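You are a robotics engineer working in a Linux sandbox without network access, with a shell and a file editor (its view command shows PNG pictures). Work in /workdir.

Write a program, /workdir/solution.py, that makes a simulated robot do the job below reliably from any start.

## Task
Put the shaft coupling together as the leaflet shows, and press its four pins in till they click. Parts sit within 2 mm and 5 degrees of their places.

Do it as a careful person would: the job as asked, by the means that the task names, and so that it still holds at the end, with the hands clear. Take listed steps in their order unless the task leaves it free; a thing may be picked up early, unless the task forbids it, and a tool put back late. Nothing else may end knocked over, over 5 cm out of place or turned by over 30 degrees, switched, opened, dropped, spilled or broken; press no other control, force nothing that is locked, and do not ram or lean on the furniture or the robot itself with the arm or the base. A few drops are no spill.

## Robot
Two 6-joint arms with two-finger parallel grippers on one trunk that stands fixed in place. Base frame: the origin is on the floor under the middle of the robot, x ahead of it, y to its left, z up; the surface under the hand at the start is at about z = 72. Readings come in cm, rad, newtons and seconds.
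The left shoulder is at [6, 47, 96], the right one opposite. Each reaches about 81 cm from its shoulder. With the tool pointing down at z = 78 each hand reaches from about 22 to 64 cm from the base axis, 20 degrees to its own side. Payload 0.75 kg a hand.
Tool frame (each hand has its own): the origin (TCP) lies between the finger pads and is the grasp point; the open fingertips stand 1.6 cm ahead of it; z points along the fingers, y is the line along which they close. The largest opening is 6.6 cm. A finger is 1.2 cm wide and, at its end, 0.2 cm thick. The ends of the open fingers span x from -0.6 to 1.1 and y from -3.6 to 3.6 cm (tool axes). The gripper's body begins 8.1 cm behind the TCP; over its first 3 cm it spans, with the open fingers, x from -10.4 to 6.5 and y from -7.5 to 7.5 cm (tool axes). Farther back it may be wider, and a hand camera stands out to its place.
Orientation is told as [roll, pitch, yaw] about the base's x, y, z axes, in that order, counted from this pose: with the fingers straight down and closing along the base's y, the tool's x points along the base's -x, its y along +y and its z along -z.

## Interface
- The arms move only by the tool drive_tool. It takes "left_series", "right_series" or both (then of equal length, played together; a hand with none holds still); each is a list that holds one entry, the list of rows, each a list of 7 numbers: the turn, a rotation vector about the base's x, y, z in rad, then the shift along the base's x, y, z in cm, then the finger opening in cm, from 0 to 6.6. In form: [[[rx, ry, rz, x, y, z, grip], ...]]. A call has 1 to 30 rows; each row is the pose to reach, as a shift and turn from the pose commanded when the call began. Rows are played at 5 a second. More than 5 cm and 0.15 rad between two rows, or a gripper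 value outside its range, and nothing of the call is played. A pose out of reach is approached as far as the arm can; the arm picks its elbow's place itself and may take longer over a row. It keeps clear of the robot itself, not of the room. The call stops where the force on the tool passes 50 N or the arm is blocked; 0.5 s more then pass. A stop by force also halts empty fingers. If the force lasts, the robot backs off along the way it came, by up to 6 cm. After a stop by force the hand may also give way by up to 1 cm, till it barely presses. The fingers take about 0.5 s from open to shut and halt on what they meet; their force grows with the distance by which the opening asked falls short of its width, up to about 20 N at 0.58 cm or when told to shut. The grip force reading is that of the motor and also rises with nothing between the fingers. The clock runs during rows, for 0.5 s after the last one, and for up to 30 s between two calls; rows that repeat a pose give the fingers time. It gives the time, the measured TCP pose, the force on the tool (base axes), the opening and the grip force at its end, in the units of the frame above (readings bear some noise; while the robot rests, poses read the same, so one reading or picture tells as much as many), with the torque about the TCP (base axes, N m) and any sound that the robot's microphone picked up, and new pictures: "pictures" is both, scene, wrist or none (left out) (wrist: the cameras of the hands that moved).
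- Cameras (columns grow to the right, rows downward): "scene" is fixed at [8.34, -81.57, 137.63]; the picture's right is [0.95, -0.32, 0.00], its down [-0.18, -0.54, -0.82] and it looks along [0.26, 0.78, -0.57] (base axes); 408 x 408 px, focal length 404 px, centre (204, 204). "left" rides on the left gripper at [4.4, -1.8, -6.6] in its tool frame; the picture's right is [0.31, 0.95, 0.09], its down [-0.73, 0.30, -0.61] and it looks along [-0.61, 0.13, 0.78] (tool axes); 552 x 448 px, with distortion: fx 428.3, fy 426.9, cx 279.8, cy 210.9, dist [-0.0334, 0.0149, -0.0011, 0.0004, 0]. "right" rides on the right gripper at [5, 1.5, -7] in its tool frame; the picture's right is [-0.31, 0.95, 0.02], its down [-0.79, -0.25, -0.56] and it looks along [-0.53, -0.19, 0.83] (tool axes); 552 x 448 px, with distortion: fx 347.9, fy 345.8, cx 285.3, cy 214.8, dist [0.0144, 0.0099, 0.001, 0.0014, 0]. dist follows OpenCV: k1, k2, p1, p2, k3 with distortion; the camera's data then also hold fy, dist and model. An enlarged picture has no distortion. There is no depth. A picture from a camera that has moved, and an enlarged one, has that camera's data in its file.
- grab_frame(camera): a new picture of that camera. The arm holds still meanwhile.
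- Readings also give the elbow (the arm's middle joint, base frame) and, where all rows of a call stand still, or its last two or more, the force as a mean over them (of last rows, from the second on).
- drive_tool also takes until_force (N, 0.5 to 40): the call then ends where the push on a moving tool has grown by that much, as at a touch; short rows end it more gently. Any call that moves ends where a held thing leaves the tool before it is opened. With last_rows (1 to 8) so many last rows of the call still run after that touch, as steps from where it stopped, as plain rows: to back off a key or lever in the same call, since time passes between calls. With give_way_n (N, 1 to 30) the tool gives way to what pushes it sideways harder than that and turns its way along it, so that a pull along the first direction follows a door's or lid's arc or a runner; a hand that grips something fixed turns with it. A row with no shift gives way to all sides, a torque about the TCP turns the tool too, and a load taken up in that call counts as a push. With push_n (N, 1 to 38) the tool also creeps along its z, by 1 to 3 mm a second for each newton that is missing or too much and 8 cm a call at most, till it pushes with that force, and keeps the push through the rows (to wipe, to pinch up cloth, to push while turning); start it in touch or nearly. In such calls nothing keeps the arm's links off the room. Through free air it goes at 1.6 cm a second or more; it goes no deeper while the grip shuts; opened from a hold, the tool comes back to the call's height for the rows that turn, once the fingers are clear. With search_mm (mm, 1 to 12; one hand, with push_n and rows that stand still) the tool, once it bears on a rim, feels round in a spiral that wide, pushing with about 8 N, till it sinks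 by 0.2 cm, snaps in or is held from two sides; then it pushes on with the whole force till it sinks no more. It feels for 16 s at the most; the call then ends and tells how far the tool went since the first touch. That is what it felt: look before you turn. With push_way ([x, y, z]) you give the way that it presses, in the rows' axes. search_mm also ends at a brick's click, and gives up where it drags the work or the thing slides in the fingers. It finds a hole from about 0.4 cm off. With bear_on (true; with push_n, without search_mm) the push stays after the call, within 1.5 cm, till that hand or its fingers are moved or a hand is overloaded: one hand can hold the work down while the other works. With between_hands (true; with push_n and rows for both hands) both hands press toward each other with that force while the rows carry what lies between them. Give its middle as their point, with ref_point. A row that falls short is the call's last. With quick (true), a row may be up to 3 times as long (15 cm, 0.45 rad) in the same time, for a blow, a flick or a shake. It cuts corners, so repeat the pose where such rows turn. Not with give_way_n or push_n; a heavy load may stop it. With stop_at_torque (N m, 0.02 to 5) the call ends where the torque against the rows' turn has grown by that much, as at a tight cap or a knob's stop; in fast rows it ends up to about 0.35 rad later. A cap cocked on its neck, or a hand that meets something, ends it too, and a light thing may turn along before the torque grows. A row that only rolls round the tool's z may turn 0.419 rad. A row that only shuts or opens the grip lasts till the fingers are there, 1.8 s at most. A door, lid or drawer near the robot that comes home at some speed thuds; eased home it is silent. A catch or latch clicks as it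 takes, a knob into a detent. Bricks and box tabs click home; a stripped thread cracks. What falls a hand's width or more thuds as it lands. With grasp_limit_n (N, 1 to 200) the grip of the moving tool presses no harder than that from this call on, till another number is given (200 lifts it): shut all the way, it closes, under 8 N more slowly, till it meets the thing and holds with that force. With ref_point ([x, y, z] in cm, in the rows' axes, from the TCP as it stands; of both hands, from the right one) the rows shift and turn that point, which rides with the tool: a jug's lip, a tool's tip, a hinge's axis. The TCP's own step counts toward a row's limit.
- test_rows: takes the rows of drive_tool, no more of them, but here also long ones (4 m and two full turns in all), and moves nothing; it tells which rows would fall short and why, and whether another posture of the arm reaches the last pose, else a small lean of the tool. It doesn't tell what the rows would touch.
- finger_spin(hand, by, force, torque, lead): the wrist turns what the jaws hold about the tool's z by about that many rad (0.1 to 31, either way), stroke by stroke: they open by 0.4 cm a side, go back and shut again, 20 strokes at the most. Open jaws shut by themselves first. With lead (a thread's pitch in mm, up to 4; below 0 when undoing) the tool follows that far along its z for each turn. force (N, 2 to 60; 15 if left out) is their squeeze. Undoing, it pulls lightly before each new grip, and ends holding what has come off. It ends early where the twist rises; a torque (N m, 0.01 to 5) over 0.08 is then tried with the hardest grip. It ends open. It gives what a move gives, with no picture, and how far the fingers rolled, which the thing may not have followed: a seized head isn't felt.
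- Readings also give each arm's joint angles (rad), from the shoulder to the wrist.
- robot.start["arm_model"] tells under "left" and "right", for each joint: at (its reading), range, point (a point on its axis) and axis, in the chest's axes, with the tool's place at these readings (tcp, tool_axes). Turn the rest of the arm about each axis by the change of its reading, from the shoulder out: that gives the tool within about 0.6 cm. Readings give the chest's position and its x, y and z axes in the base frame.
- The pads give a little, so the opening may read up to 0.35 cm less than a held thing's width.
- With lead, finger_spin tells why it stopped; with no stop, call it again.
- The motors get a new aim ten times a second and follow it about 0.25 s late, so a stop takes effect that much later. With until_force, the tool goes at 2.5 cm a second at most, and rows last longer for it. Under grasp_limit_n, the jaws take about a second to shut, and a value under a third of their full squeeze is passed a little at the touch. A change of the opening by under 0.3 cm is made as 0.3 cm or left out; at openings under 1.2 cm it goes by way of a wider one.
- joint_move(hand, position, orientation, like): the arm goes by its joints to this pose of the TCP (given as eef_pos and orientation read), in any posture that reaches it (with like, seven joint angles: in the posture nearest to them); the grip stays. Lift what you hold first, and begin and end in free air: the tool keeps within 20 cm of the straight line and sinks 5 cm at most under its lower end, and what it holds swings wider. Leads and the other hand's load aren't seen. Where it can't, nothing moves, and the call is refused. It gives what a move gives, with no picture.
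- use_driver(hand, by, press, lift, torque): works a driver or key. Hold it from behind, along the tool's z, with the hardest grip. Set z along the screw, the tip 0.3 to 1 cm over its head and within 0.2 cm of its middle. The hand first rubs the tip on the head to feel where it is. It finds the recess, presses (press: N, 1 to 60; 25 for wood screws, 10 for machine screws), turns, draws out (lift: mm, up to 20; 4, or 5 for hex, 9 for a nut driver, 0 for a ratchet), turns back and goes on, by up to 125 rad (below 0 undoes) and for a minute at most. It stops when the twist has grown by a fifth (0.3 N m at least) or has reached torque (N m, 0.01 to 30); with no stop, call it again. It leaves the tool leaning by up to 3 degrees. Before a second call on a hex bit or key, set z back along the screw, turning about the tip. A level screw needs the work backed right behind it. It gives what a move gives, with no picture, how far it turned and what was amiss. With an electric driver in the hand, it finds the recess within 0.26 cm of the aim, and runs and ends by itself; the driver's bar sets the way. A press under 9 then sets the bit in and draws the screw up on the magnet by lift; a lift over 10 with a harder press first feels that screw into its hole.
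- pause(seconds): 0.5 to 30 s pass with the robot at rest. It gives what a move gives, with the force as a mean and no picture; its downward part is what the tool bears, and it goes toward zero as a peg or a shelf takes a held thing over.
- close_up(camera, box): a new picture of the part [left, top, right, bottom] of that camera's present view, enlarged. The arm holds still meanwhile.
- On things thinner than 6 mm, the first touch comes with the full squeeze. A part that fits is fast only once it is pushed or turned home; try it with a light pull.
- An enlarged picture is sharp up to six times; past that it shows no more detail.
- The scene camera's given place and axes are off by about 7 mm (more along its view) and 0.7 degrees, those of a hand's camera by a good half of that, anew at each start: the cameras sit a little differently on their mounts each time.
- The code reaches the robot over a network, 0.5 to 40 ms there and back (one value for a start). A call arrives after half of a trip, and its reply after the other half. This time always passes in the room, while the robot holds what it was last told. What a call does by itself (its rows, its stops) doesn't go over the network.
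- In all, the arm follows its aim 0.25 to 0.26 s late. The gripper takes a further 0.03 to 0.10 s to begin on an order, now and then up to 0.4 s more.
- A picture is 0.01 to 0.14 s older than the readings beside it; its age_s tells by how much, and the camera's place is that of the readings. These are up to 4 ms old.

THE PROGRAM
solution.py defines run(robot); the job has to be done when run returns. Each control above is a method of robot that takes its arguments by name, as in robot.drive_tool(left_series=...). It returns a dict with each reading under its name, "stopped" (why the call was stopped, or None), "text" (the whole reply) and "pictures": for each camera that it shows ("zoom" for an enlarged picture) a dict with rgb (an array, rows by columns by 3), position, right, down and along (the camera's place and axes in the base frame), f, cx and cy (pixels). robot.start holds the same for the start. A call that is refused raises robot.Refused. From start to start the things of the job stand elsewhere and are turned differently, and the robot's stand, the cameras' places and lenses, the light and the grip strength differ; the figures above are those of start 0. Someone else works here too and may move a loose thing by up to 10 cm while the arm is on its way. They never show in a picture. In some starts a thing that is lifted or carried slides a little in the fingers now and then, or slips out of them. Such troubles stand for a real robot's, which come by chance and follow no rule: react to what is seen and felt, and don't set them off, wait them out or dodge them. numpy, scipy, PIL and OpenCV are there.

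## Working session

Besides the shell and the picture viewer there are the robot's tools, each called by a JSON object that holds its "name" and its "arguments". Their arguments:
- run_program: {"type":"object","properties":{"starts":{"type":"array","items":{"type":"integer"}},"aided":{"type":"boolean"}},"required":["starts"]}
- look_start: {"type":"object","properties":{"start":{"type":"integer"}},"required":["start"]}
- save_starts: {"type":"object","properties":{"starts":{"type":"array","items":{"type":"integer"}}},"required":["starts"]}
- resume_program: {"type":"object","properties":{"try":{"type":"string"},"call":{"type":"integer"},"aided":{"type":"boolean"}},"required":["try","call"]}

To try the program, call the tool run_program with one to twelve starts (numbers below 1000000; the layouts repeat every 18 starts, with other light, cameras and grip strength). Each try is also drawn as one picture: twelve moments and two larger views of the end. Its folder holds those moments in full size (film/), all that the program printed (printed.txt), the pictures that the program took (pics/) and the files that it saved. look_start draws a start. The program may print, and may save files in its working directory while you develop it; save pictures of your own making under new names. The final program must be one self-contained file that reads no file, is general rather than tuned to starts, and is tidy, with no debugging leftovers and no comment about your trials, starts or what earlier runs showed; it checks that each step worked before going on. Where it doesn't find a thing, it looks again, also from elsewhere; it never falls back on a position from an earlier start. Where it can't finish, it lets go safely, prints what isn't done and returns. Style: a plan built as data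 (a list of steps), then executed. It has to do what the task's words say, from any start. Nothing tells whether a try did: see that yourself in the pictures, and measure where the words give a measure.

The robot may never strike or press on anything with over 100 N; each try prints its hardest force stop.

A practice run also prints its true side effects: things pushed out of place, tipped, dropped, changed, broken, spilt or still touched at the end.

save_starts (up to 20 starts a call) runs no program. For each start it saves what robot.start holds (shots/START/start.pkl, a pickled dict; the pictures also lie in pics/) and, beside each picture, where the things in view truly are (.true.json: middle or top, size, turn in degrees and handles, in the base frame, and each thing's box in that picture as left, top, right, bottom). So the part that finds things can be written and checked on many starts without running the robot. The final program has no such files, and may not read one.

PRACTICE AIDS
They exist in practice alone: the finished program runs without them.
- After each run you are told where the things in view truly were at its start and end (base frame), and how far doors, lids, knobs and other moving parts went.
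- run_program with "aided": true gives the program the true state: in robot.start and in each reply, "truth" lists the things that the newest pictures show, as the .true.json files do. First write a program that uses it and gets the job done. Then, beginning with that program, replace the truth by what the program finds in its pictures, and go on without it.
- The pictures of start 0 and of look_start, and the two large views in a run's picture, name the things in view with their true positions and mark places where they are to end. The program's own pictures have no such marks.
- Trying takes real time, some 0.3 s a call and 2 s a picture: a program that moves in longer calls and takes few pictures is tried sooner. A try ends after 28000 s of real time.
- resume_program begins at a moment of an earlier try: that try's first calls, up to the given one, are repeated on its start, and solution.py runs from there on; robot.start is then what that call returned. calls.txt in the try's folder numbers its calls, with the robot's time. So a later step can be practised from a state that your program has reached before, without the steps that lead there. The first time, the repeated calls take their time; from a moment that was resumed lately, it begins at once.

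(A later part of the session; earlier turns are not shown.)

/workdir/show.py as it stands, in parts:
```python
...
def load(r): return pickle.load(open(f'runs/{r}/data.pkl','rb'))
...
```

```bash
cd /workdir && cat src/e_arm.py && cat src/a_geometry.py
```

```text
NO_FORCE = np.zeros(3)
WIDE_OPEN = 6.6


class Setback(Exception):
    """Something did not go as meant; the step has to look afresh and try again."""


def hand_at(tip, yaw=0.0, pitch=0.0):
    """The tool pose with its fingertips at a point; it faces along `yaw`, and `pitch` points the fingers that way."""
    R = turn(UP * yaw) @ turn(vec(0, -pitch, 0)) @ FINGERS_DOWN
    return Pose(tip - R @ TIP, R)


def pitches_from(least):
    """Pitches to try: forward from one on, which reaches farther, then backward, which clears the robot's body."""
    return np.r_[least:0.8:0.04, least - 0.08:-0.5:-0.08]


class Arm:
    """One arm: follows poses and forces in spite of its soft, sticky joints."""
    STIFFNESS = vec(4300, 26500, 22700, 1040, 3700, 1040)  # N cm per rad
    FRICTION = vec(0.0053, 0.0031, 0.0078, 0.0015, 0.0012, 0.0049)  # rad of lag without load
    GEAR_LOSS = vec(0, 0.5, 0, 0, 0, 0)  # share of a joint's load that adds to its friction
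    LEAST_STEP = 0.0015  # rad from which on a joint's whole friction is made up for

    def __init__(self, robot, side, state):
        self.robot, self.side, self.state = robot, side, state
        self.chain = Chain(state["arm_model"][side], vec(*state["chest position"]))
        self.command = self.joints
        self.opening = min(self.width, WIDE_OPEN)
        self.level = np.eye(3)
        self.trim = np.zeros(6)
        self.force = NO_FORCE
        self.clicks = 0

    def sensed(self, name):
        return self.state[f"{self.side}_{name}"]

    @property
    def width(self):
        return self.sensed("gripper_width")

    @property
    def reading(self):
        return Pose(vec(*self.sensed("eef_pos")),
                    Rotation.from_euler("xyz", self.sensed("orientation")).as_matrix() @ FINGERS_DOWN)

    @property
    def joints(self):
        return self.chain.solve(self.reading, vec(*self.sensed("joint angles"))[self.chain.used])

    @property
    def tool(self):
        """The tool's pose, freed of the tilt error that the camera has found in the readings."""
        reading = self.reading
        return Pose(reading.p, self.level @ reading.R)

    def as_read(self, goal):
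        return Pose(goal.p, self.level.T @ goal.R)

    def spare_reach(self, goal):
        return self.chain.spare_reach(self.as_read(goal))

    def wrist_bend(self, goal):
        """How far the fingers point more steeply down than the forearm; in line with it they cannot be steered."""
        span = self.chain.span(self.as_read(goal))
        outward = unit(span * (1, 1, 0))
        return self.chain.forearm_slope(span) + QUARTER - np.arctan2(goal.axis @ outward, -goal.axis[2])

    def series(self, poses):
        """The rows that lead from the present command through poses, as the robot's controls take them."""
        moves = [twist(self.chain.forward(self.command)[0], pose) for pose in poses]
        return {f"{self.side}_series": [[np.r_[move[3:], move[:3], self.opening].tolist() for move in moves]]}

    def has_room(self, goal):
        """Whether the hand stays well clear of the robot's body at a pose."""
        reply = self.robot.test_rows(**self.series([self.as_read(goal).moved(vec(-1.3, 0, -0.3))]))
        if "every row" not in reply["text"]: log("room", goal.p, reply["text"])  # DEBUG
        return "body" not in reply["text"]

    def stance(self, tip, yaws, pitches, spare=1.5):
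        """The first of the pitches, and with it the first of the yaws, at which the fingertips get to a point."""
        for pitch in pitches:
            for yaw in yaws:
                goal = hand_at(tip, yaw, pitch)
                if self.spare_reach(goal) > spare and self.wrist_bend(goal) > 0.18 and self.has_room(goal):
                    return yaw, pitch
        raise Setback(f"the {self.side} hand cannot reach {tip.round()}")

    def outward(self, point):
        """The bearing of a point from the shoulder."""
        return bearing(point - self.chain.shoulder)

    def joints_for(self, goal, near):
        return self.chain.solve(self.chain.within_reach(self.as_read(goal)), near)

    def aim(self, q, step, force=NO_FORCE):
        """The command that brings the joints to q, coming by `step`, while the fingertips exert a force."""
        tool, jacobian = self.chain.forward(q)
        sag = vec(0, 0.003 + 4.9e-4 * jacobian[2, 1], 3.2e-4 * jacobian[2, 2], 0, 0, 0)
        load = sag + jacobian.T @ np.r_[force, np.cross(tool.R @ TIP, force)] / self.STIFFNESS
        friction = self.FRICTION + self.GEAR_LOSS * np.abs(load)
        return q + self.trim + load + friction * np.clip(step / self.LEAST_STEP, -1, 1)

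    def note(self, reply, command):
        self.state.update(reply)
        self.command = command
        self.clicks += any(sound in str(reply.get("heard")) for sound in ("snap", "click"))
        if reply.get("heard"): log("heard", reply["heard"])  # DEBUG
        if reply["stopped"]:
            self.command, self.force = self.joints, NO_FORCE
            raise Setback(reply["stopped"])

    def go(self, goal, flip=False):
        """Move a short way through free air; with `flip` the wrist bends over to its other side."""
        start = self.joints
        q = self.joints_for(goal, start * (1, 1, 1, 0, -1, 1) if flip else start)
        command = np.clip(self.aim(q, q - start), *self.chain.limits.T)
        pose = self.chain.forward(command)[0]
        like = np.zeros(len(self.chain.used))
        like[self.chain.used] = command
        self.note(self.robot.joint_move(
            hand=self.side, position=pose.p.tolist(), like=like.tolist(),
            orientation=Rotation.from_matrix(pose.R @ FINGERS_DOWN).as_euler("xyz").tolist()), command)
        self.force = NO_FORCE
        self.trim = 0.97 * self.trim + 0.25 * np.clip(q - self.joints, -0.02, 0.02)

    def settle(self, goal, point=TIP, within=0.06):
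        """Go to a pose again and again until a point that rides with the tool is where it should be."""
        for attempt in range(10):
            self.go(goal)
            miss = self.tool(point) - goal(point)
            if attempt > 2: log("settle", attempt, miss, "spare", round(self.spare_reach(goal), 1), 1000 * (self.joints - self.joints_for(goal, self.joints)))  # DEBUG
            if norm(miss * (1, 1, 0.4)) < within + 0.015 * attempt:
                return
        raise Setback("the hand does not get to its place")

    def play(self, commands, **options):
        """Command a list of joint angles, in rows no longer than the robot takes."""
        rows = [(self.chain.forward(self.command)[0], self.command)]
        for q in commands:
            last = rows[-1][0]
            move = twist(last, self.chain.forward(q)[0])
            count = 1 + int(max(norm(move[:3]) / 4.5, norm(move[3:]) / 0.135))
            rows += [(pose, q) for pose in steps(last, move, count)]
        for first in range(1, len(rows), 30):
            poses, near = zip(*rows[first:first + 30])
            self.note(self.robot.drive_tool(**self.series(poses), **options), self.chain.solve(poses[-1], near[-1]))

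    def follow(self, poses, force):
        """Pass through poses, a row for each, while the force at the fingertips goes over to a new one."""
        q, step, commands = self.joints, np.zeros(6), []
        for count, pose in enumerate(poses, 1):
            before, q = q, self.joints_for(pose, q)
            step = np.clip(step + q - before, -self.LEAST_STEP, self.LEAST_STEP)
            commands.append(self.aim(q, step, self.force + (force - self.force) * count / len(poses)))
        self.force = force
        self.play(commands + commands[-1:])

    def slide(self, goal, force=NO_FORCE, pace=0.2, start=None):
        """Move in a straight line, `pace` cm a row, and end with a force at the fingertips."""
        start = start or self.tool
        move = twist(start, goal)
        count = int(np.ceil(max(norm(move[:3]) / pace, norm(move[3:]) / min(0.15 * pace, 0.11),
                                norm(force - self.force) / 1.5, 2)))
        self.follow(steps(start, move, count), force)

    def stir(self, goal, radius, force):
        """Go round a pose in a level spiral, out to a radius and back in."""
        shares = np.linspace(0, 1, 19)[1:]
        reaches = radius * np.minimum(1.5 * np.sin(np.pi * shares), 1)
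        self.follow([goal.moved(shift) for shift in reaches[:, None] * heading(5 * np.pi * shares)], force)

    def above(self, goal):
        """How far the fingertips are over where they would be at a pose."""
        return self.tool(TIP)[2] - goal(TIP)[2]

    def work_in(self, start, goal, radii=(0.1, 0.2, 0.3)):
        """Come down lightly and stir where something catches; tells whether the goal was reached."""
        self.slide(goal, -2 * UP, 0.12, start)
        for radius in radii:
            log("work in", radius, self.tool(TIP) - goal(TIP), true_state(self.state))  # DEBUG
            if self.above(goal) < 0.15:
                return True
            self.stir(goal, radius, -3 * UP)
        log("work in", "end", self.tool(TIP) - goal(TIP), true_state(self.state))  # DEBUG
        return self.above(goal) < 0.25

    def press(self, goal):
        """Push down ever harder till something clicks, the goal is reached or the fingertips slide aside."""
        force, clicks = 3.0, self.clicks
        while self.clicks == clicks and force < (31 if self.above(goal) < 0.3 else 41):
            before = self.above(goal)
            self.slide(goal.moved(UP * (before - 0.25)), -force * UP)
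            log("press", force, self.tool(TIP) - goal(TIP), "F", self.sensed("force"), true_state(self.state))  # DEBUG
            if self.above(goal) < 0 or norm((self.tool(TIP) - goal(TIP))[:2]) > 0.6:
                break
            if before - self.above(goal) < 0.15:
                force += 4.0 if force < 15 else 2.5
        miss = self.tool(TIP) - goal(TIP)
        self.relax()
        return miss

    def relax(self):
        """Stop pushing."""
        self.slide(self.tool)

    def untwisted(self, pose):
        """A pose turned about the vertical till the wrist is well within its range."""
        roll = wrap(bearing(pose.R[:, 1]) - QUARTER - self.outward(pose.p))
        return pose.moved(0, UP * (np.clip(roll, -1.0, 1.0) - roll))

    def travel(self, goal, height):
        """Rise till the fingertips are at a height, cross over, and come down at the goal."""
        start, end = (pose.moved(UP * max(height - pose(TIP)[2], 0)) for pose in (self.tool, goal))
        detour = [self.untwisted(start), self.untwisted(end)] if norm(twist(start, end)[3:]) > 0.5 else []
        for over in (start, *detour, end):
            move = twist(self.tool, over)
            if norm(move[:3]) > 1 or norm(move[3:]) > 0.1:
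                self.slide(over, pace=2.5)
        self.go(goal)

    def grip(self, opening, squeeze=200):
        if opening != self.opening or opening == 0:
            self.opening = opening
            self.play([self.command] * 3, grasp_limit_n=squeeze)
from dataclasses import dataclass, field

import cv2
import numpy as np
from scipy import ndimage
from scipy.spatial.transform import Rotation

# ---------------------------------------------------------------- geometry

UP = np.array([0.0, 0.0, 1.0])
FINGERS_DOWN = np.diag([-1.0, 1.0, -1.0])
QUARTER = np.pi / 2
norm = np.linalg.norm


def vec(*values):
    return np.array(values, float)


def unit(v):
    return v / np.maximum(norm(v, axis=-1, keepdims=True), 1e-12)


def turn(rotvec):
    return Rotation.from_rotvec(rotvec).as_matrix()


def rotvec_of(matrix):
    return Rotation.from_matrix(matrix).as_rotvec()


def swing(a, b):
    """The shortest rotation vector that takes direction a to direction b."""
    axis = np.cross(a, b)
    return unit(axis) * np.arctan2(norm(axis), a @ b)


def wrap(angle, period=2 * np.pi):
    return (angle + period / 2) % period - period / 2


def bearing(v):
    return np.arctan2(v[1], v[0])


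def heading(angle):
    return np.stack([np.cos(angle), np.sin(angle), np.zeros_like(angle)], axis=-1)


CIRCLE = heading(np.linspace(0, 2 * np.pi, 32, endpoint=False))


@dataclass
class Pose:
    """A rigid transform; `a @ b` chains two of them, `a(points)` applies one."""
    p: np.ndarray
    R: np.ndarray = field(default_factory=lambda: np.eye(3))

    def __call__(self, points):
        return np.asarray(points) @ self.R.T + self.p

    def __matmul__(self, other):
        return Pose(self(other.p), self.R @ other.R)

    @property
    def inverse(self):
        return Pose(-self.p @ self.R, self.R.T)

    @property
    def axis(self):
        return self.R[:, 2]

    def moved(self, shift, rotvec=(0, 0, 0)):
        return Pose(self.p + shift, turn(rotvec) @ self.R)


class View:
    """A picture without distortion, and the pose of the camera that took it."""

    def __init__(self, picture, frame=None):
        axes = np.column_stack([picture["right"], picture["down"], picture["along"]])
        self.pose = Pose(np.array(picture["position"], float), Rotation.from_matrix(axes).as_matrix())
        if frame is not None:
            self.pose = frame @ self.pose
        self.focal = vec(picture["f"], picture.get("fy", picture["f"]))
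        self.centre = vec(picture["cx"], picture["cy"]) - 0.5
        self.rgb = np.ascontiguousarray(picture["rgb"], np.uint8)
        if picture.get("dist") is not None:
            lens = np.diag([*self.focal, 1.0])
            lens[:2, 2] = self.centre
            maps = cv2.initUndistortRectifyMap(lens, np.array(picture["dist"], float), None, lens,
                                               self.rgb.shape[1::-1], cv2.CV_32FC1)
            self.rgb = cv2.remap(self.rgb, *maps, cv2.INTER_CUBIC, borderMode=cv2.BORDER_REPLICATE)
        self.size = vec(*self.rgb.shape[1::-1])
        self.tone = cv2.GaussianBlur(np.log(self.rgb.astype(np.float32) + 40), (0, 0), 0.8)

    def depth(self, points):
        return self.pose.inverse(points)[..., 2]

    def project(self, points):
        local = self.pose.inverse(points)
        return local[..., :2] / np.maximum(local[..., 2:], 0.05) * self.focal + self.centre

    def ray(self, pixels):
        flat = (np.asarray(pixels) - self.centre) / self.focal
        return unit(np.concatenate([flat, np.ones_like(flat[..., :1])], axis=-1) @ self.pose.R.T)

    def at_height(self, pixels, z):
        ray = self.ray(pixels)
        return self.pose.p + ray * (z - self.pose.p[2]) / np.minimum(ray[..., 2:], -1e-3)

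    def shows(self, pixels, margin=3):
        return np.all((pixels >= margin) & (pixels <= self.size - 1 - margin), axis=-1)

    def scale(self, point):
        """Pixels per cm at a point."""
        return self.focal[0] / max(self.depth(point), 0.05)

    def cover(self, *point_sets):
        """The mask of what the convex hulls of these point sets cover."""
        mask = np.zeros(self.rgb.shape[:2], np.uint8)
        for points in point_sets:
            pixels = np.clip(self.project(points), -2e4, 2e4)
            cv2.fillConvexPoly(mask, cv2.convexHull(np.round(pixels).astype(np.int32)), 1)
        return mask > 0


def sample(image, pixels):
    """Bilinear samples of an image at a two-dimensional array of pixel positions."""
    return cv2.remap(image, pixels.astype(np.float32), None, cv2.INTER_LINEAR, borderMode=cv2.BORDER_REPLICATE)
```

```bash
cd /workdir && cat src/d_chain.py src/f_hand.py src/b_shapes.py
```

```text
# ---------------------------------------------------------------- arms

def twist(start, end):
    """Shift and rotation vector that take one pose to another."""
    return np.r_[end.p - start.p, rotvec_of(end.R @ start.R.T)]


def steps(start, move, count):
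    """The poses after each of so many equal parts of a twist."""
    return [start.moved(share * move[:3], share * move[3:]) for share in np.linspace(0, 1, count + 1)[1:]]


class Chain:
    """The kinematics of one arm."""

    def __init__(self, model, chest):
        self.used = norm(model["axis"], axis=1) > 0.5
        self.home = np.array(model["at"])[self.used]
        self.limits = np.array(model["range"])[self.used]
        self.points = np.array(model["point"])[self.used] + chest
        self.axes = unit(np.array(model["axis"])[self.used])
        self.tool = Pose(model["tcp"] + chest, Rotation.from_matrix(np.transpose(model["tool_axes"])).as_matrix())
        self.shoulder, elbow, wrist = self.points[[1, 2, 4]]
        self.upper_arm, self.forearm = norm(elbow - self.shoulder), norm(wrist - elbow)
        self.hand_length = norm(self.tool.p - wrist)

    def forward(self, q):
        """The tool's pose and its Jacobian."""
        frame, axes, points = Pose(np.zeros(3)), [], []
        for axis, point, rotation in zip(self.axes, self.points, turn(self.axes * (q - self.home)[:, None])):
            axes.append(frame.R @ axis)
            points.append(frame(point))
            frame = frame @ Pose(point - rotation @ point, rotation)
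        tool = frame @ self.tool
        return tool, np.hstack([np.cross(axes, tool.p - points), axes]).T

    def solve(self, goal, q):
        """The joint angles near q that bring the tool as close to the goal as the arm allows."""
        for _ in range(25):
            tool, jacobian = self.forward(q)
            for _ in range(2):
                step = np.linalg.solve(jacobian.T @ jacobian + 1e-3 * np.eye(6), jacobian.T @ twist(tool, goal))
                jacobian[:, np.where(step < 0, q <= self.limits[:, 0], q >= self.limits[:, 1])] = 0
            q = np.clip(q + step / max(1.0, np.abs(step).max() / 0.25), *self.limits.T)
            if np.abs(step).max() < 1e-5:
                break
        return q

    def span(self, tool):
        """From the shoulder to the wrist."""
        return tool.p - self.hand_length * tool.axis - self.shoulder

    def spare_reach(self, tool):
        return self.upper_arm + self.forearm - norm(self.span(tool))

    def forearm_slope(self, span):
        at_wrist = (span @ span + self.forearm ** 2 - self.upper_arm ** 2) / (2 * norm(span) * self.forearm)
        return np.arcsin(unit(span)[2]) - np.arccos(np.clip(at_wrist, -1, 1))

    def within_reach(self, tool):
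        return tool.moved(unit(self.span(tool)) * min(self.spare_reach(tool) - 0.2, 0))


# ---------------------------------------------------------------- hands

@dataclass(frozen=True)
class Grasp:
    """How a part is taken from above."""
    height: float  # along the part, from its foot to the fingertips
    sink: float  # how far below that point of its axis the fingertips go
    cover: float  # how far the part then reaches up between the fingers
    width: float
    opening: float
    squeezes: tuple  # N, one after the other


GRASPS = {BUSH: Grasp(1.15, 0.0, 0.65, 2.0, 3.3, (4,)), PIN: Grasp(3.45, 0.0, 0.55, 1.6, 3.2, (7, 200)),
          HUB: Grasp(2.3, 0.0, 1.7, 3.8, WIDE_OPEN, (200,)), HALF: Grasp(5.6, 0.0, 2.0, 1.8, 4.0, (200,))}
SIDE_GRASPS = {BUSH: Grasp(0.4, 0.4, 1.4, 2.0, 2.8, (5,)), PIN: Grasp(1.5, 0.35, 1.2, 1.0, 1.9, (7, 200))}


@dataclass
class Load:
    """A part in the fingers: how it sits in the tool frame, where it was, and the hand's level and stance there."""
    shape: Shape
    grasp: Grasp
    seat: Pose
    origin: Pose
    level: np.ndarray
    stance: tuple


class Hand(Arm):
    """An arm with its camera and what its fingers hold."""

    def __init__(self, robot, side, state):
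        super().__init__(robot, side, state)
        self.lens = View(robot.grab_frame(camera=side)["pictures"][side], self.reading.inverse)
        self.lens_score, self.level_doubt = 0.5, 0.22
        self.last_view = self.load = None

    def view(self, point=None, radius=None):
        """A new picture: whole, or enlarged round a point."""
        if point is None:
            picture = self.robot.grab_frame(camera=self.side)["pictures"][self.side]
        else:
            local = self.tool.inverse(point)
            half = np.clip(radius * self.lens.scale(local) / self.lens.size[1], 1 / 12, 0.49) * self.lens.size
            middle = np.clip(self.lens.project(local), half, self.lens.size - half)
            box = np.round([*(middle - half), *(middle + half)]).astype(int).tolist()
            picture = self.robot.close_up(camera=self.side, box=box)["pictures"]["zoom"]
        return self.placed(View(picture))

    def placed(self, view):
        view.pose = self.tool @ self.lens.pose
        return view

    @property
    def held(self):
        """The pose of the load."""
        return self.tool @ self.load.seat

    def hulls(self, margin=0.08):
        """The fingers and their load, which hide what lies behind them."""
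        load = self.load.shape.hulls(self.held) if self.load else []
        return Fingers(self.width).hulls(self.tool, margin) + load

    def check_lens(self, view):
        """Learn from the open fingertips in a picture how the camera sits."""
        if self.lens_score < 0.92:
            pose, score = match(view, Fingers(self.width), self.tool, view.cover(), 1.3, 1.3, tilt=0.006)
            log("lens", self.side, round(score, 2), (self.tool.inverse @ pose).p)  # DEBUG
            if score > self.lens_score:
                self.lens.pose, self.lens_score = pose.inverse @ view.pose, score
                self.placed(view)

    def spot(self, shape, guess, across, along, least=0.42):
        """The pose of a part near a guess, or None. What an upright one shows of the vertical levels the readings."""
        view = self.last_view = self.view(guess(shape.middle), 1.15 * shape.extent + across)
        hidden = view.cover(*self.hulls())
        if across > 0.5:
            pose, score = match(view, shape, guess, hidden, across, along)
        else:
            pose, score = refine(view, shape, guess, hidden, across / 2, 0.012)
        lean = swing(pose.axis, UP)
        log("spot", shape.name, round(score, 2), pose.p, "off", pose.p - guess.p, "lean", np.degrees(lean[:2]), pic=(view, shape, pose))  # DEBUG
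        if score < least or norm(swing(pose.axis, guess.axis)) > 0.22:
            return None
        seen = self.tool.inverse @ pose
        if shape.insert or norm(lean) < self.level_doubt:
            self.level = turn(lean) @ self.level
        return self.tool @ seen

    def spot_fallen(self, shape, middle):
        """The pose of a small part that has fallen over near a point, or None."""
        view = self.view(middle, shape.height / 2 + 1.8)
        pose, score = match_fallen(view, shape, middle, view.cover(*self.hulls()))
        log("fallen", shape.name, round(score, 2), pose.p, "off", pose(shape.middle) - middle, "axis", pose.axis, pic=(view, shape, pose))  # DEBUG
        return pose if score > 0.6 and abs(pose(shape.middle)[2] - middle[2]) < 2 else None

    def insert_tops(self, shape, pose):
        """By hole, how far the inserts that the last picture shows stand over a large part's face."""
        view = self.placed(self.last_view)
        return find_holes(view, shape, pose, view.cover(*self.hulls()))[1]

    def see(self, shape, guess, doubt=0.6):
        """The pose of a part that should be within `doubt` cm of a guess."""
        pose = self.spot(shape, guess, doubt, doubt) or self.spot(shape, guess, doubt + 1, doubt)
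        if pose is None:
            raise Setback(f"the {shape.name} is not where it was")
        return pose

    def check_width(self):
        if abs(self.width - self.load.grasp.width) > 0.55:
            raise Setback(f"the {self.load.shape.name} is not in the fingers")

    def check_load(self):
        """See how the held part sits in the fingers now."""
        self.check_width()
        shape, guess = self.load.shape, self.held
        view = self.view(guess(shape.middle), 1.15 * shape.extent + 0.8)
        hidden = view.cover(*Fingers(self.width).hulls(self.tool))
        if shape is BUSH:
            guess = guess.moved(0, guess.axis * (bearing(self.tool.R[:, 1] @ guess.R) - QUARTER))
        model = SquashedBush(self.width) if shape is BUSH else shape
        pose, score = match(view, model, guess, hidden, 0.5, 0.4)
        log("load", shape.name, round(score, 2), (self.tool.inverse @ pose).p, (self.tool.inverse @ pose).axis, self.width, pic=(view, shape, pose))  # DEBUG
        if score < 0.2:
            raise Setback(f"the {shape.name} sits badly in the fingers")
        self.load.seat = self.tool.inverse @ pose

    def carrying(self, place, yaw, pitch):
        """The tool pose, near a yaw and pitch, that brings the load's foot and axis to those of a pose."""
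        R = hand_at(place.p, yaw, pitch).R
        R = turn(swing(R @ self.load.seat.axis, place.axis)) @ R
        return Pose(place.p - R @ self.load.seat.p, R)


# ---------------------------------------------------------------- shapes (cm)

HOLE_CIRCLE = 3.5
HALF_FACE = 4.6
HUB_FACE = 1.2
PIN_SHANK = 2.8
TIP = vec(0.25, 0.0, 1.6)  # midway between the fingertips, in the tool frame


def hole_offset(index):
    return HOLE_CIRCLE * heading(index * QUARTER)


def slant(pose):
    return norm(swing(pose.axis, UP))


def lies(pose):
    return slant(pose) > 0.95


def misalignment(hub, half):
    """The angle by which the holes of one pose are turned past those of another."""
    return wrap(bearing(hub.R[:, 0]) - bearing(half.R[:, 0]), QUARTER)


class Shape:
    """A turned part on its foot, as (height, radius) profiles of its outside, its bore and its four holes.

    A large part takes a small one, its `insert`, in each hole. A small part has a hue within `redness`,
    and its top stands `proud` of the hole when it is home.
    """

    def __init__(self, name, outside, bore=(), holes=(), insert=None, redness=None, proud=0.0):
        self.name, self.insert, self.redness, self.proud = name, insert, redness, proud
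        self.outside, self.bore, self.holes = (np.array(x, float).reshape(-1, 2) for x in (outside, bore, holes))
        self.height = self.outside[-1, 0]
        self.face = self.holes[-1, 0] if len(holes) else self.height
        self.radius = self.outside[:, 1].max()
        self.middle = UP * 0.6 * self.height
        self.extent = np.hypot(self.radius, 0.35 * self.height)

    def contains(self, points, skin=0.012):
        z, r = points[..., 2], np.hypot(points[..., 0], points[..., 1])
        below, above = (np.interp(z + dz, *self.outside.T, left=0, right=0) for dz in (-skin, skin))
        inside = r < np.minimum(below, above) - skin
        if len(self.bore):
            inside &= r > np.interp(z, *self.bore.T, left=-1) + skin
        if len(self.holes):
            x, y = np.abs(points[..., 0]), np.abs(points[..., 1])
            off_hole = np.hypot(np.maximum(x, y) - HOLE_CIRCLE, np.minimum(x, y))
            inside &= off_hole > np.interp(z, *self.holes.T, left=-1) + skin
        return inside

    def edges(self, eye, spacing, with_holes):
        """Points and tangents of the edges seen from `eye`, in the part's own frame."""
        rings = [(UP * z, r) for z, r in [*self.outside, *self.bore]]
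        if with_holes:
            rings += [(hole_offset(k) + UP * z, r) for k in range(4) for z, r in self.holes[1:]]
        points, tangents = [], []
        for centre, r in rings:
            angles = np.linspace(0, 2 * np.pi, int(np.clip(2 * np.pi * r / spacing, 16, 100)), endpoint=False)
            points.append(centre + r * heading(angles))
            tangents.append(heading(angles + QUARTER))
        for (z0, r), (z1, r1) in zip(self.outside, self.outside[1:]):
            if r == r1 and norm(eye[:2]) > 1.1 * r:
                heights = np.linspace(z0, z1, max(4, int(0.5 * (z1 - z0) / spacing)))[1:-1, None]
                for side in (1, -1):
                    points.append(r * heading(bearing(eye) + side * np.arccos(r / norm(eye[:2]))) + heights * UP)
                    tangents.append(np.ones_like(heights) * UP)
        points, tangents = np.vstack(points), np.vstack(tangents)
        steps = np.r_[0.06:0.6:0.06, 0.6:2 * self.extent:0.2][:, None]
        seen = ~self.contains(points[:, None] + unit(eye - points)[:, None] * steps).any(axis=1)
        return points[seen], tangents[seen]

    def hulls(self, pose, margin=0.08):
        """Convex point sets that together enclose the part."""
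        return [pose(np.vstack([(r + margin) * CIRCLE + UP * z for z in (z0 - 2 * margin, z1 + 2 * margin)]))
                for (z0, r), (z1, r1) in zip(self.outside, self.outside[1:]) if r == r1]


BUSH = Shape("bush", redness=(0.36, 1.2), proud=0.3,
             outside=[(0, 0.88), (0.12, 1.0), (1.68, 1.0), (1.8, 0.88)],
             bore=[(0, 0.65), (0.12, 0.53), (1.68, 0.53), (1.8, 0.65)])
PIN = Shape("pin", redness=(-0.3, 0.44), proud=1.2,
            outside=[(0, 0.38), (0.12, 0.5), (PIN_SHANK, 0.5), (PIN_SHANK, 0.8), (3.88, 0.8), (4.0, 0.68)])
HALF = Shape("coupling half", insert=BUSH,
             outside=[(0, 3.4), (2.4, 3.4), (2.4, 5.07), (HALF_FACE, 5.07), (HALF_FACE, 0.9), (7.4, 0.9), (7.6, 0.7)],
             holes=[(2.8, 1.03), (4.5, 1.03), (HALF_FACE, 1.13)])
HUB = Shape("hub", insert=PIN,
            outside=[(0, 5.08), (1.1, 5.08), (HUB_FACE, 4.99), (HUB_FACE, 1.9), (3.9, 1.9), (4.0, 1.8)],
            bore=[(0, 0.93), (3.9, 0.93), (4.0, 1.03)],
            holes=[(0, 0.53), (1.08, 0.53), (HUB_FACE, 0.65)])


class SquashedBush:
    """A bush that the fingers have flattened along its y."""
    middle = BUSH.middle
    insert = None

    def __init__(self, opening):
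        self.scale = vec(1, (opening + 0.06) / (2 * BUSH.radius), 1)

    def edges(self, eye, spacing, with_holes):
        points, tangents = BUSH.edges(eye / self.scale, spacing, with_holes)
        return points * self.scale, tangents * self.scale


class Fingers:
    """The two wedge-shaped fingers at an opening, in the tool frame."""
    middle = TIP
    insert = None

    def __init__(self, opening):
        self.opening = opening

    def corners(self, side, back):
        """Inner near, inner far, outer near and outer far corner, `back` cm behind the tip."""
        near, far = 0.75 + 0.197 * back, -0.24 - 0.357 * back
        inner, outer = self.opening / 2 + 0.1 * back, self.opening / 2 + 0.153 + 0.45 * back
        return np.array([(x, side * y, TIP[2] - back) for y in (inner, outer) for x in (near, far)])

    def edges(self, eye, spacing, with_holes):
        """The outline of the tips for a camera that looks between them."""
        points, tangents = [], []
        for side in (1, -1):
            tip, root = self.corners(side, 0.0), self.corners(side, 2.2)
            for a, b, count in ((root[1], tip[1], 20), (tip[1], tip[0], 16), (tip[0], tip[2], 2), (tip[2], root[2], 20)):
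                points.append(np.linspace(a, b, count + 2)[1:-1])
                tangents.append(np.tile(side * unit(b - a), (count, 1)))
        return np.vstack(points), np.vstack(tangents)

    def hulls(self, pose, margin=0.08):
        grow = margin * np.array([(1, -1, 1), (-1, -1, 1), (1, 1, 1), (-1, 1, 1)])
        return [pose(np.vstack([self.corners(side, back) + grow * (1, side, 1) for back in (0.0, 6.0)]))
                for side in (1, -1)]
```

```bash
cd /workdir && cat src/c_vision.py; echo ------; cat debug.py; echo -----; cat x1.py; echo ----; cat x2.py; echo ----; cat x3.py; echo ----; cat ev.sh; cat ed.py; ls runs | tail -20
```

```text
# ---------------------------------------------------------------- vision

def outline(view, shape, pose, gap, with_holes=False):
    """Visible edge points of a posed shape: in its own frame, in pixels, and their normals in the picture."""
    spacing = max(0.08, gap / view.scale(pose(shape.middle)))
    points, tangents = shape.edges(pose.inverse(view.pose.p), spacing, with_holes)
    pixels = view.project(pose(points))
    along = unit(view.project(pose(points + 0.01 * tangents)) - pixels)
    return points, pixels, np.column_stack([along[:, 1], -along[:, 0]])


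def edge_peaks(view, pixels, normals, reach):
    """Offsets and strengths (0 to 1) of the clearest picture edges along each normal."""
    offsets = np.arange(-reach - 2, reach + 3)
    line = pixels[:, None] + normals[:, None] * offsets[:, None]
    along = np.column_stack([-normals[:, 1], normals[:, 0]])[:, None]
    profile = np.mean([sample(view.tone, line + k * along) for k in range(-2, 3)], axis=0)
    slope = norm(profile[:, 2:] - profile[:, :-2], axis=2) / 2
    grain = np.clip(np.percentile(slope, 35), 0.001, 0.008)
    before, here, after = slope[:, :-2], slope[:, 1:-1], slope[:, 2:]
    is_peak = (here > before) & (here >= after) & (here > 2.5 * grain)
    place = offsets[2:-2] + is_peak * 0.5 * (before - after) / np.minimum(before - 2 * here + after, -1e-9)
    strength = is_peak * here ** 2 / (here ** 2 + (5 * grain) ** 2)
    best = np.argsort(-strength, axis=1)[:, :6]
    return np.take_along_axis(place, best, axis=1), np.take_along_axis(strength, best, axis=1)


def fit_edges(view, shape, pose, hidden, shift, tilt, with_holes=False):
    """Fit a shape's edges to the picture from a near guess; gives the pose and the share of edges found."""
    rng = np.random.default_rng(0)
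    pivot = Pose(shape.middle)
    score = 0.0
    for shrink, starts in ((1.0, 40), (0.4, 20), (0.2, 1), (0.1, 1)):
        points, pixels, normals = outline(view, shape, pose, 7, with_holes)
        usable = view.shows(pixels)
        usable[usable] = ~hidden[pixels[usable, 1].astype(int), pixels[usable, 0].astype(int)]
        if usable.sum() < max(25, 0.05 * len(usable)):
            return pose, 0.0
        points, pixels, normals = points[usable], pixels[usable], normals[usable]

        def nudged(step, pose=pose):
            return (pose @ pivot).moved(step[:3], step[3:]) @ pivot.inverse

        jacobian = np.column_stack([((view.project(nudged(1e-4 * e)(points)) - pixels) * normals).sum(axis=1) / 1e-4
                                    for e in np.eye(6)])
        prior = shrink * np.repeat([shift, tilt], 3)
        spread = np.sqrt(np.mean(jacobian ** 2 @ prior ** 2))
        place, strength = edge_peaks(view, pixels, normals, int(np.clip(2 * spread, 8, 70)))
        steps = rng.normal(size=(starts, 6)) * prior
        steps[0] = 0
        for width in np.geomspace(max(0.6 * spread, 1.5), max(0.08 * spread, 1.0), 10):
            miss = place - (steps @ jacobian.T)[..., None]
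            match = strength * np.exp(-0.5 * (miss / width) ** 2)
            weight = match.max(axis=2)
            pull = weight * (match * miss).sum(axis=2) / (match.sum(axis=2) + 1e-9)
            normal = (jacobian.T * weight[:, None]) @ jacobian + np.diag((width / prior) ** 2)
            steps += 1.3 * np.linalg.solve(normal, (pull @ jacobian)[..., None])[..., 0]
        best = weight.mean(axis=1).argmax()
        pose, score = nudged(steps[best]), weight[best].mean()
    return pose, score


def edge_field(tone, hidden, blur):
    """The direction of a picture's edges as doubled-angle vectors, smeared by `blur` pixels."""
    tone = cv2.GaussianBlur(tone, (0, 0), 0.8)
    gx, gy = (cv2.Sobel(tone, cv2.CV_32F, *order, scale=1 / 8) for order in ((1, 0), (0, 1)))
    xx, yy, xy = (gx * gx).sum(axis=2), (gy * gy).sum(axis=2), (gx * gy).sum(axis=2)
    weight = ~hidden / (xx + yy + np.clip(12 * np.median(xx + yy), 1e-4, 1e-3))
    field_ = cv2.GaussianBlur(np.dstack([(xx - yy) * weight, 2 * xy * weight]).astype(np.float32), (0, 0), blur)
    field_[[0, -1]] = field_[:, [0, -1]] = 0
    return field_


def agreement(field_, pixels, normals):
    """How well each row of edge pixels lies along the picture's edges."""
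    x, y = normals[..., 0], normals[..., 1]
    return (sample(field_, pixels) * np.dstack([x * x - y * y, 2 * x * y])).sum(axis=(1, 2)) / pixels.shape[1]


def sweep(view, field_, shape, guess, across, along):
    """The best match of a shape within `across` cm beside and `along` cm along the line of sight to a guess."""
    middle = guess(shape.middle)
    sight = unit(middle - view.pose.p)
    points, _, normals = outline(view, shape, guess, 14)
    reach = across * view.scale(middle)
    ticks = np.linspace(-reach, reach, 2 * int(np.clip(reach / 2, 2, 30)) + 1)
    slides = np.stack(np.meshgrid(ticks, ticks), axis=-1).reshape(-1, 2).astype(np.float32)
    found = []
    for farther in np.linspace(-along, along, 7):
        pose = guess.moved(farther * sight)
        scores = agreement(field_, view.project(pose(points)).astype(np.float32) + slides[:, None], normals)
        ray = view.ray(view.project(middle) + slides[scores.argmax()])
        found.append((scores.max(), pose.moved(norm(pose(shape.middle) - view.pose.p) * (ray - sight))))
    return max(found, key=lambda entry: entry[0])


def find_holes(view, shape, pose, hidden):
    """Turn a pose about its axis till each hole, or the top of an insert in it, lies on one in the picture.

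    Gives the turned pose and, by hole, how far the inserts that it shows stand over the face.
    """
    field_, insert = edge_field(view.tone, hidden, 1.5), shape.insert
    centres = HOLE_CIRCLE * heading(np.radians(np.arange(360)))

    def ring_scores(z, radius):
        pixels = view.project(pose(centres[:, None] + radius * CIRCLE + UP * z))
        along = unit(np.roll(pixels, 1, axis=1) - np.roll(pixels, -1, axis=1))
        return agreement(field_, pixels, along[..., ::-1] * (1, -1))

    tops = np.arange(insert.proud - 0.2, insert.height - 0.4, 0.08)
    rims = np.vstack([insert.outside[-2:], insert.bore[-2:]]) - (insert.height, 0)
    empty = np.mean([ring_scores(z, r) for z, r in shape.holes[-2:]], axis=0)
    upright = np.mean([[ring_scores(shape.face + top + z, r) for z, r in rims] for top in tops], axis=1)
    filled = ndimage.grey_dilation(upright, structure=-0.01 * np.arange(-3, 4)[None] ** 2, mode="wrap")
    angle = int(wrap((np.maximum(empty, filled.max(axis=0)).reshape(4, 90) ** 2).sum(axis=0).argmax(), 90))
    return pose.moved(0, pose.axis * np.radians(angle)), {
        hole: tops[filled[:, k].argmax()] for hole, k in enumerate(range(angle, angle + 360, 90))
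        if filled[:, k].max() > max(empty[k], 0.3)}


def refine(view, shape, guess, hidden, shift, tilt):
    """Fit a shape from a near guess, first its body and then its holes; gives the pose and the share of edges found."""
    pose, score = fit_edges(view, shape, guess, hidden, shift, tilt)
    if shape.insert and score > 0.2:
        pose, tops = find_holes(view, shape, pose, hidden)
        rim = (shape.insert.radius + 0.15) * CIRCLE + UP * shape.face
        inserts = [pose(hole_offset(hole) + np.vstack([rim, rim + UP * top])) for hole, top in tops.items()]
        pose, score = fit_edges(view, shape, pose, hidden | view.cover(*inserts), shift / 2, 0.012, with_holes=True)
    return pose, score


def match(view, shape, guess, hidden, across, along, tilt=0.04):
    """Search round a guess, then fit; gives the pose and the share of edges found."""
    if view.depth(guess(shape.middle)) < 3:
        return guess, 0.0
    scale = view.scale(guess(shape.middle))
    field_ = edge_field(view.tone, hidden, np.clip(across * scale / 40, 1.5, 5))
    pose = sweep(view, field_, shape, guess, across, along)[1]
    pose = sweep(view, field_, shape, pose, across / 4, along / 2)[1]
    return refine(view, shape, pose, hidden, np.clip(8 / scale, 0.12, 0.5), tilt)


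def match_fallen(view, shape, middle, hidden):
    """Fit a small part that lies or leans any way round with its middle near a point."""
    field_, guesses = edge_field(view.tone, hidden, 4.0), []
    for tip in (1.5, 1.0, 0.5):
        for way in CIRCLE[::1 if tip > 1.2 else 2]:
            R = turn(tip * way)
            guesses.append(sweep(view, field_, shape, Pose(middle - R @ shape.middle, R), 1.5, 1.0))
    guesses.sort(key=lambda entry: -entry[0])
    return max((refine(view, shape, guess, hidden, 0.25, 0.12) for _, guess in guesses[:6]), key=lambda fit: fit[1])


def warmth(tone):
    """Above zero for orange and brass, below it for blue."""
    return tone[..., 0] - tone[..., 2]


def discs(view, hidden, z, radius):
    """The centres of the clearest level circles of a radius at a height."""
    cell = 0.15
    ticks = np.arange(-33, 33, cell)
    plane = view.at_height(view.centre, z) + np.stack(np.meshgrid(ticks, ticks, 0), axis=-1)[:, :, 0]
    pixels = view.project(plane)
    unseen = ~view.shows(pixels) | (sample(hidden.astype(np.float32), pixels) > 0)
    field_ = edge_field(sample(view.tone, pixels), unseen, 1.5)
    y, x = cell * np.mgrid[-40:41, -40:41]
    ring = np.abs(np.hypot(x, y) - radius) < cell
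    score = sum(cv2.filter2D(field_[..., k], -1, ring * wave(2 * np.arctan2(y, x)) / ring.sum())
                for k, wave in enumerate((np.cos, np.sin)))
    peaks = (score == ndimage.maximum_filter(score, 41)) & (score > 0.3)
    return list(plane[peaks][np.argsort(-score[peaks])[:3]])


def warm_spots(view, hidden, z, redness):
    """The centres of the small warm patches whose hue lies in a range, taken to be at a height."""
    labels = ndimage.label((warmth(view.tone) > 0.3) & ~hidden)[0]
    spots = []
    for index, box in enumerate(ndimage.find_objects(labels), 1):
        patch = labels[box] == index
        spot = view.at_height(np.argwhere(patch).mean(axis=0)[::-1] + (box[1].start, box[0].start), z)
        red, green, blue = view.tone[box][patch].mean(axis=0)
        if 0.6 < patch.sum() / view.scale(spot) ** 2 < 10 and redness[0] < (red - green) / (red - blue) < redness[1]:
            spots.append(spot)
    return sorted(spots, key=lambda spot: norm(view.project(spot) - view.centre))


def tone_round(view, centre, radius):
    """The usual colour on a level circle."""
    return np.median(sample(view.tone, view.project(centre + radius * CIRCLE)[None])[0], axis=0)


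def candidates(view, hidden, shape, foot):
    """Where a shape may stand with its foot at about a height, the likeliest place first."""
    if shape.redness:
        top = 0.7 * shape.height
        spots = warm_spots(view, hidden, foot + top, shape.redness)
    else:
        top = shape.face
        spots = [spot for spot in discs(view, hidden, foot + top, shape.radius)
                 if (warmth(tone_round(view, spot, 2.2)) < -0.26) == (shape is HALF)]
    return [spot - UP * top for spot in spots]


def tray_outline(view, hidden, spot):
    """The corners of what the picture shows of the tray under a spot."""
    tray, table = tone_round(view, spot, 2.5), np.median(view.tone[~hidden], axis=0)
    alike = (norm(view.tone - tray, axis=2) < 0.5 * norm(table - tray)) & ~hidden
    labels = ndimage.label(ndimage.binary_opening(alike, iterations=2))[0]
    votes = np.bincount(labels[view.cover(spot + 3 * CIRCLE)], minlength=2)
    pixels = np.vstack([np.argwhere(labels == votes[1:].argmax() + 1)[:, ::-1], view.project(spot + 2 * CIRCLE)])
    return view.at_height(cv2.convexHull(pixels.astype(np.float32))[:, 0], spot[2])


def filled_holes(view, base, face, ring, heights):
    """The holes of a base over which a ring, at one of the heights, has the warm colour of a bush or a pin."""
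    plain = max(warmth(tone_round(view, base(UP * face), 4.8)), 0)

    def warm_share(hole):
        rings = base(hole_offset(hole) + ring * CIRCLE + UP * (face + heights[:, None, None]))
        return np.mean(warmth(sample(view.tone, view.project(rings))) > plain + 0.12, axis=1).max()

    log("warm", [warm_share(hole) for hole in range(4)])  # DEBUG
    return [hole for hole in range(4) if warm_share(hole) > 0.5]
------


np.set_printoptions(precision=2, suppress=True, linewidth=250)
_LOG = open("log.txt", "w"); _N = [0, 0.0]; _TRUTH = {}
def _fmt(x):
    if isinstance(x, (float, np.floating)): return f"{x:.2f}"
    if isinstance(x, list): return "[" + " ".join(_fmt(y) for y in x) + "]"
    return str(x)
def log(*a, pic=None, trays=None):
    print(_N[0], *[_fmt(x) for x in a], file=_LOG, flush=True)
    import pickle
    if pic:
        v, sh, p = pic
        with open("fits.pkl", "ab") as f: pickle.dump((_N[0], a[0], sh.name, v.pose.p, v.pose.R, v.focal, v.centre, p.p, p.R, _HANDS[0].tool.p, _HANDS[0].tool.R, _HANDS[0].width), f)
    if trays:
        pickle.dump((trays[0], {k.name: v.p for k, v in trays[1].items()}), open("trays.pkl", "wb"))
def true_state(st):
    T = st.get("truth")
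    if not T: return ""
    H = [t for t in T if t["name"] == "coupling half"]
    if not H: return "T?"
    c = vec(*H[0]["centre"]); out = [f"T half{H[0]['centre']}/{H[0]['yaw']:.0f}/{H[0]['tilt']}"]
    for t in T:
        if t["name"] in ("rubber bush", "coupling pin", "coupling hub") and norm(vec(*t["centre"])[:2] - c[:2]) < 7:
            d = vec(*t["centre"]) - c
            out.append(f"{t['name'][-4:].strip()} r{norm(d[:2]):.1f} z{d[2] - {'ush': .2, 'pin': 1.5, 'hub': 3.1}[t['name'][-3:]]:+.1f} t{t['tilt']}" + (f" y{(t['yaw'] - H[0]['yaw'] + 45) % 90 - 45:.0f}" if "hub" in t["name"] else ""))
    return "; ".join(out)
_HANDS = [None]
_view = Hand.view
def _view2(self, *a, **k):
    _HANDS[0] = self
    return _view(self, *a, **k)
Hand.view = _view2
class _Counted:
    def __init__(self, robot): self._r = robot
    def __getattr__(self, name):
        x = getattr(self._r, name)
        if name in ("start", "Refused"): return x
        def call(**k):
            r = x(**k); _N[0] += 1
            return r
        return call
_run = run
def run(robot):
    import time; t = time.time()
    _run(_Counted(robot)); print(true_state(_HANDS[0].state)); print("calls", _N[0], "real", round(time.time() - t), "cpu", round(time.process_time()))
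-----
def run(robot):
    import re
    job = Job(robot)
    hand = job.hands[0]
    job.travel(hand, hand_at(vec(12, 5, 104), -1.3))
    def first_short(hand, poses):
        r = robot.test_rows(**hand.series(poses))
        m = re.search(r"rows? (\d+)", r["text"])
        return (int(m.group(1)) - 1, re.search(r"\(row \d+: (.*?);", r["text"]).group(1)[-12:]) if m else (-1, "none")
    hand.grip(3.3)
    out = []
    for pitch in (-90, -75, -60, -45, -30, 0, 30, 45, 60, 75, 90):
        zs = np.arange(97.5, 82.6, -0.5)
        y = 5 - 21 * np.sin(np.radians(pitch))
        k, why = first_short(hand, [hand_at(vec(8, y, z), -QUARTER, np.radians(pitch)) for z in zs])
        out.append(f"{pitch}:{zs[k]} {why}")
    print(*out, sep=" | ")
    giver, taker = job.hands
    spot = vec(34, 0, 93)
    yaw = giver.outward(spot)
    job.travel(giver, hand_at(spot, yaw))
    giver.grip(1.3)
    for _ in range(3): giver.go(hand_at(spot + 0.3 * heading(yaw), yaw, QUARTER))
    print(giver.joints, giver.tool(TIP), giver.tool.axis)
    taker.grip(3.3)
    for dy in (0, 45, 90, 120):
        taker.travel(hand_at(spot + UP * 10, yaw + np.radians(dy)), 100)
        zs = np.arange(8, -0.8, -0.3)
        for pitch in (0, 0.2):
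            k, why = first_short(taker, [hand_at(spot + UP * z, yaw + np.radians(dy), pitch) for z in zs])
            print(dy, pitch, round(zs[k], 1), why)
        if dy == 90: robot.grab_frame(camera="scene"); robot.grab_frame(camera="right"); robot.close_up(camera="scene", box=[130, 0, 300, 170])
----
def topple(job, shape, k):
    job.search(shape)
    hand = job.nearest_hand(job.places[shape].p)
    pose = job.close_in(hand, shape)
    if slant(pose) > 0.2: return True
    yaw = hand.outward(pose.p) + (1.3, -1.3, 0.1, -1.5)[k]
    p0, p1 = ((-0.6, 0.5), (0.5, -0.6), (0.0, -0.85), (-0.6, 0.55))[k] if shape is BUSH else ((0, 0.25), (0, -0.3), (-0.25, 0.05), (0, -0.3))[k]
    job.take(hand, shape, yaw, p0)
    hand.slide(hand.tool.moved(UP * 2), pace=1)
    hand.slide(hand_at(hand.tool(TIP), yaw, p1), pace=1)
    hand.load = None
    hand.grip(5.0)
    job.robot.pause(seconds=2)
    return True
PLAN[2:] = [Step("topple", topple, (BUSH, k)) for k in range(4)] + PLAN[2:6] + PLAN[-1:]
ATTEMPTS = 4
----
ATTEMPTS = 3
_J = Job.__init__
def _init(self, robot):
    _J(self, robot)
    for h in self.hands: h.go(h.tool)
Job.__init__ = _init
PLAN[1:] = PLAN[3:6] + PLAN[-1:]
----
#!/bin/bash
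# ev.sh run pattern [from] [to]
awk -v a=${3:-0} -v b=${4:-99999} '$1>=a && $1<=b' runs/$1/log.txt | grep -E "$2" | sed -E 's/; bush r3\.[3-7] z[-+]0\.[01] t[0-2]//g; s/; pin r3\.[3-7] z[-+]0\.[01] t[0-2]/;P/g; s/; hub r0\.[01] z[-+]0\.[01] t[01] y/;H/; s/T half\[([-0-9.]+), ([-0-9.]+), [0-9.]+\]/T \1,\2/; s/coupling //; s/  +/ /g; s/\[ /[/g; s/ \]/]/g' | cut -c1-160
def sub(path, old, new):
    s=open(path).read(); assert s.count(old)==1, (path, old, s.count(old)); open(path,'w').write(s.replace(old,new))
def span(path, first, after, new):
    s=open(path).read(); assert s.count(first)==1,(first,s.count(first)); a=s.index(first); b=s.index(after,a+1) if after else len(s)
    open(path,'w').write(s[:a]+new+s[b:])
A,B,C,D,E,F,G=('src/'+n+'.py' for n in 'a_geometry b_shapes c_vision d_chain e_arm f_hand g_job'.split())
029_start101
029_start102
029_start104
029_start105
029_start106
029_start107
029_start98
029_start99
030_start101
030_start105
030_start106
031_start106
032_start102
032_start105
032_start99
033_start105
033_start99
034_start105
034_start99
035_start105
```

```bash
cd /workdir && cat runs/035_start105/printed.txt | head -20; tail -25 runs/035_start105/log.txt | cut -c1-200; grep -n -i "refus\|joint_move" runs/035_start105/calls.txt | tail -8 | cut -c1-330; python3 - <<'E'
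import pickle,numpy as np
s=pickle.load(open('shots/0/start.pkl','rb'))
m=s['arm_model']['left']
for k in m: print(k,np.round(m[k],2).tolist())
E
```

```text
set bush 2 into the coupling half: it found no way there; nothing moved
set bush 2 into the coupling half: it found no way there; nothing moved
set bush 2 into the coupling half: it found no way there; nothing moved
Not done: set bush 2 into the coupling half; set bush 3 into the coupling half; set bush 4 into the coupling half
T half[34.5, 1.3, 76.5]/-177/0; bush r3.5 z+0.5 t0
calls 234 real 308 cpu 23
139 spot bush 0.14 [ 28.06 -24.57  70.05] off [-0.02 -0.15 -3.68] lean [ 3.12 -2.96]
140 fallen bush 0.67 [ 33.46 -29.18  73.98] off [ 0.02  0.11 -0.74] axis [-0.73  0.69 -0.  ]
144 spot bush 0.65 [ 33.5  -28.59  74.03] off [0.04 0.59 0.05] lean [60.94 64.9 ]
145 stance [-43.2  -76.98  -0.    90.98]
151 spot bush 0.77 [ 32.04 -27.4   74.01] off [-0.15 -0.05 -0.05] lean [-62.27 -67.07]
155 work in 0.30 [0.03 0.06 0.06] T half[34.5, 1.3, 76.5]/-177/0; bush r3.5 z+0.5 t0
157 took bush 1.80 [ 0.63 -0.06  1.25] [-1.    0.    0.02]
162 load bush 0.61 [0.62 0.   1.12] [-1.   -0.    0.02] 1.80
166 SETBACK it found no way there; nothing moved T half[34.5, 1.3, 76.5]/-177/0; bush r3.5 z+0.5 t0
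166 ===== set bush 2 into the coupling half
184 spot coupling half 0.72 [34.59  1.75 73.08] off [-0.02 -0.02 -0.03] lean [0.06 0.05]
184 warm [0.00 1.00 0.00 0.00]
184 filled [1] T half[34.5, 1.3, 76.5]/-177/0; bush r3.5 z+0.5 t0
192 spot bush 0.14 [ 31.39 -28.19  76.9 ] off [-1.17  0.31  3.18] lean [-9.9  -6.57]
193 spot bush 0.20 [ 30.23 -37.53  74.85] off [0.01 0.11 1.12] lean [6.97 7.4 ]
194 spot bush 0.12 [ 28.2  -24.44  71.61] off [ 0.1  -0.03 -2.11] lean [-5.2   4.67]
195 fallen bush 0.69 [ 33.42 -29.16  73.97] off [ 0.01  0.1  -0.76] axis [-0.72  0.69 -0.  ]
199 spot bush 0.65 [ 33.47 -28.55  74.01] off [0.05 0.61 0.04] lean [61.34 64.64]
200 stance [-43.5  -77.36  -0.    90.89]
206 spot bush 0.75 [ 31.9  -27.45  73.95] off [-0.27 -0.14 -0.09] lean [-62.66 -66.81]
210 work in 0.30 [-0.01 -0.01 -0.04] T half[34.5, 1.3, 76.5]/-177/0; bush r3.5 z+0.5 t0
212 took bush 1.80 [0.64 0.05 1.15] [-1.    0.01  0.03]
217 load bush 0.62 [0.57 0.   0.95] [-1.    0.01  0.03] 1.80
221 SETBACK it found no way there; nothing moved T half[34.5, 1.3, 76.5]/-177/0; bush r3.5 z+0.5 t0
221 ===== take the hands away
445:445 476.0 s joint_move
446:446 476.7 s joint_move
453:453 490.7 s joint_move
458:458 497.4 s joint_move
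461:461 503.4 s joint_move
462:462 504.2 s joint_move
463:463 505.0 s joint_move
471:471 516.8 s joint_move
at [0.74, 0.25, 0.0, 1.45, -0.0, 1.47, 0.73]
range [[-3.05, 3.05], [-1.82, 1.22], [0.0, 0.0], [0.03, 3.11], [-3.05, 3.05], [-1.83, 2.2], [-3.05, 3.05]]
point [[6.0, 47.0, -4.8], [6.0, 47.0, 0.0], [6.0, 47.0, 0.0], [15.69, 38.22, 27.65], [30.39, 24.9, 25.1], [37.74, 18.24, 23.82], [37.55, 18.42, 13.35]]
axis [[0.0, 0.0, -1.0], [0.67, 0.74, 0.0], [0.0, 0.0, 0.0], [0.67, 0.74, 0.0], [-0.74, 0.67, 0.13], [0.67, 0.74, 0.0], [0.02, -0.02, 1.0]]Traceback (most recent call last):
  File "<stdin>", line 4, in <module>
    return _wrapfunc(a, 'round', decimals=decimals, out=out)
    return _wrapit(obj, method, *args, **kwds)
    result = getattr(arr, method)(*args, **kwds)
numpy._core._exceptions._UFuncOutputCastingError: Cannot cast ufunc 'multiply' output from dtype('float64') to dtype('bool') with casting rule 'same_kind'
```

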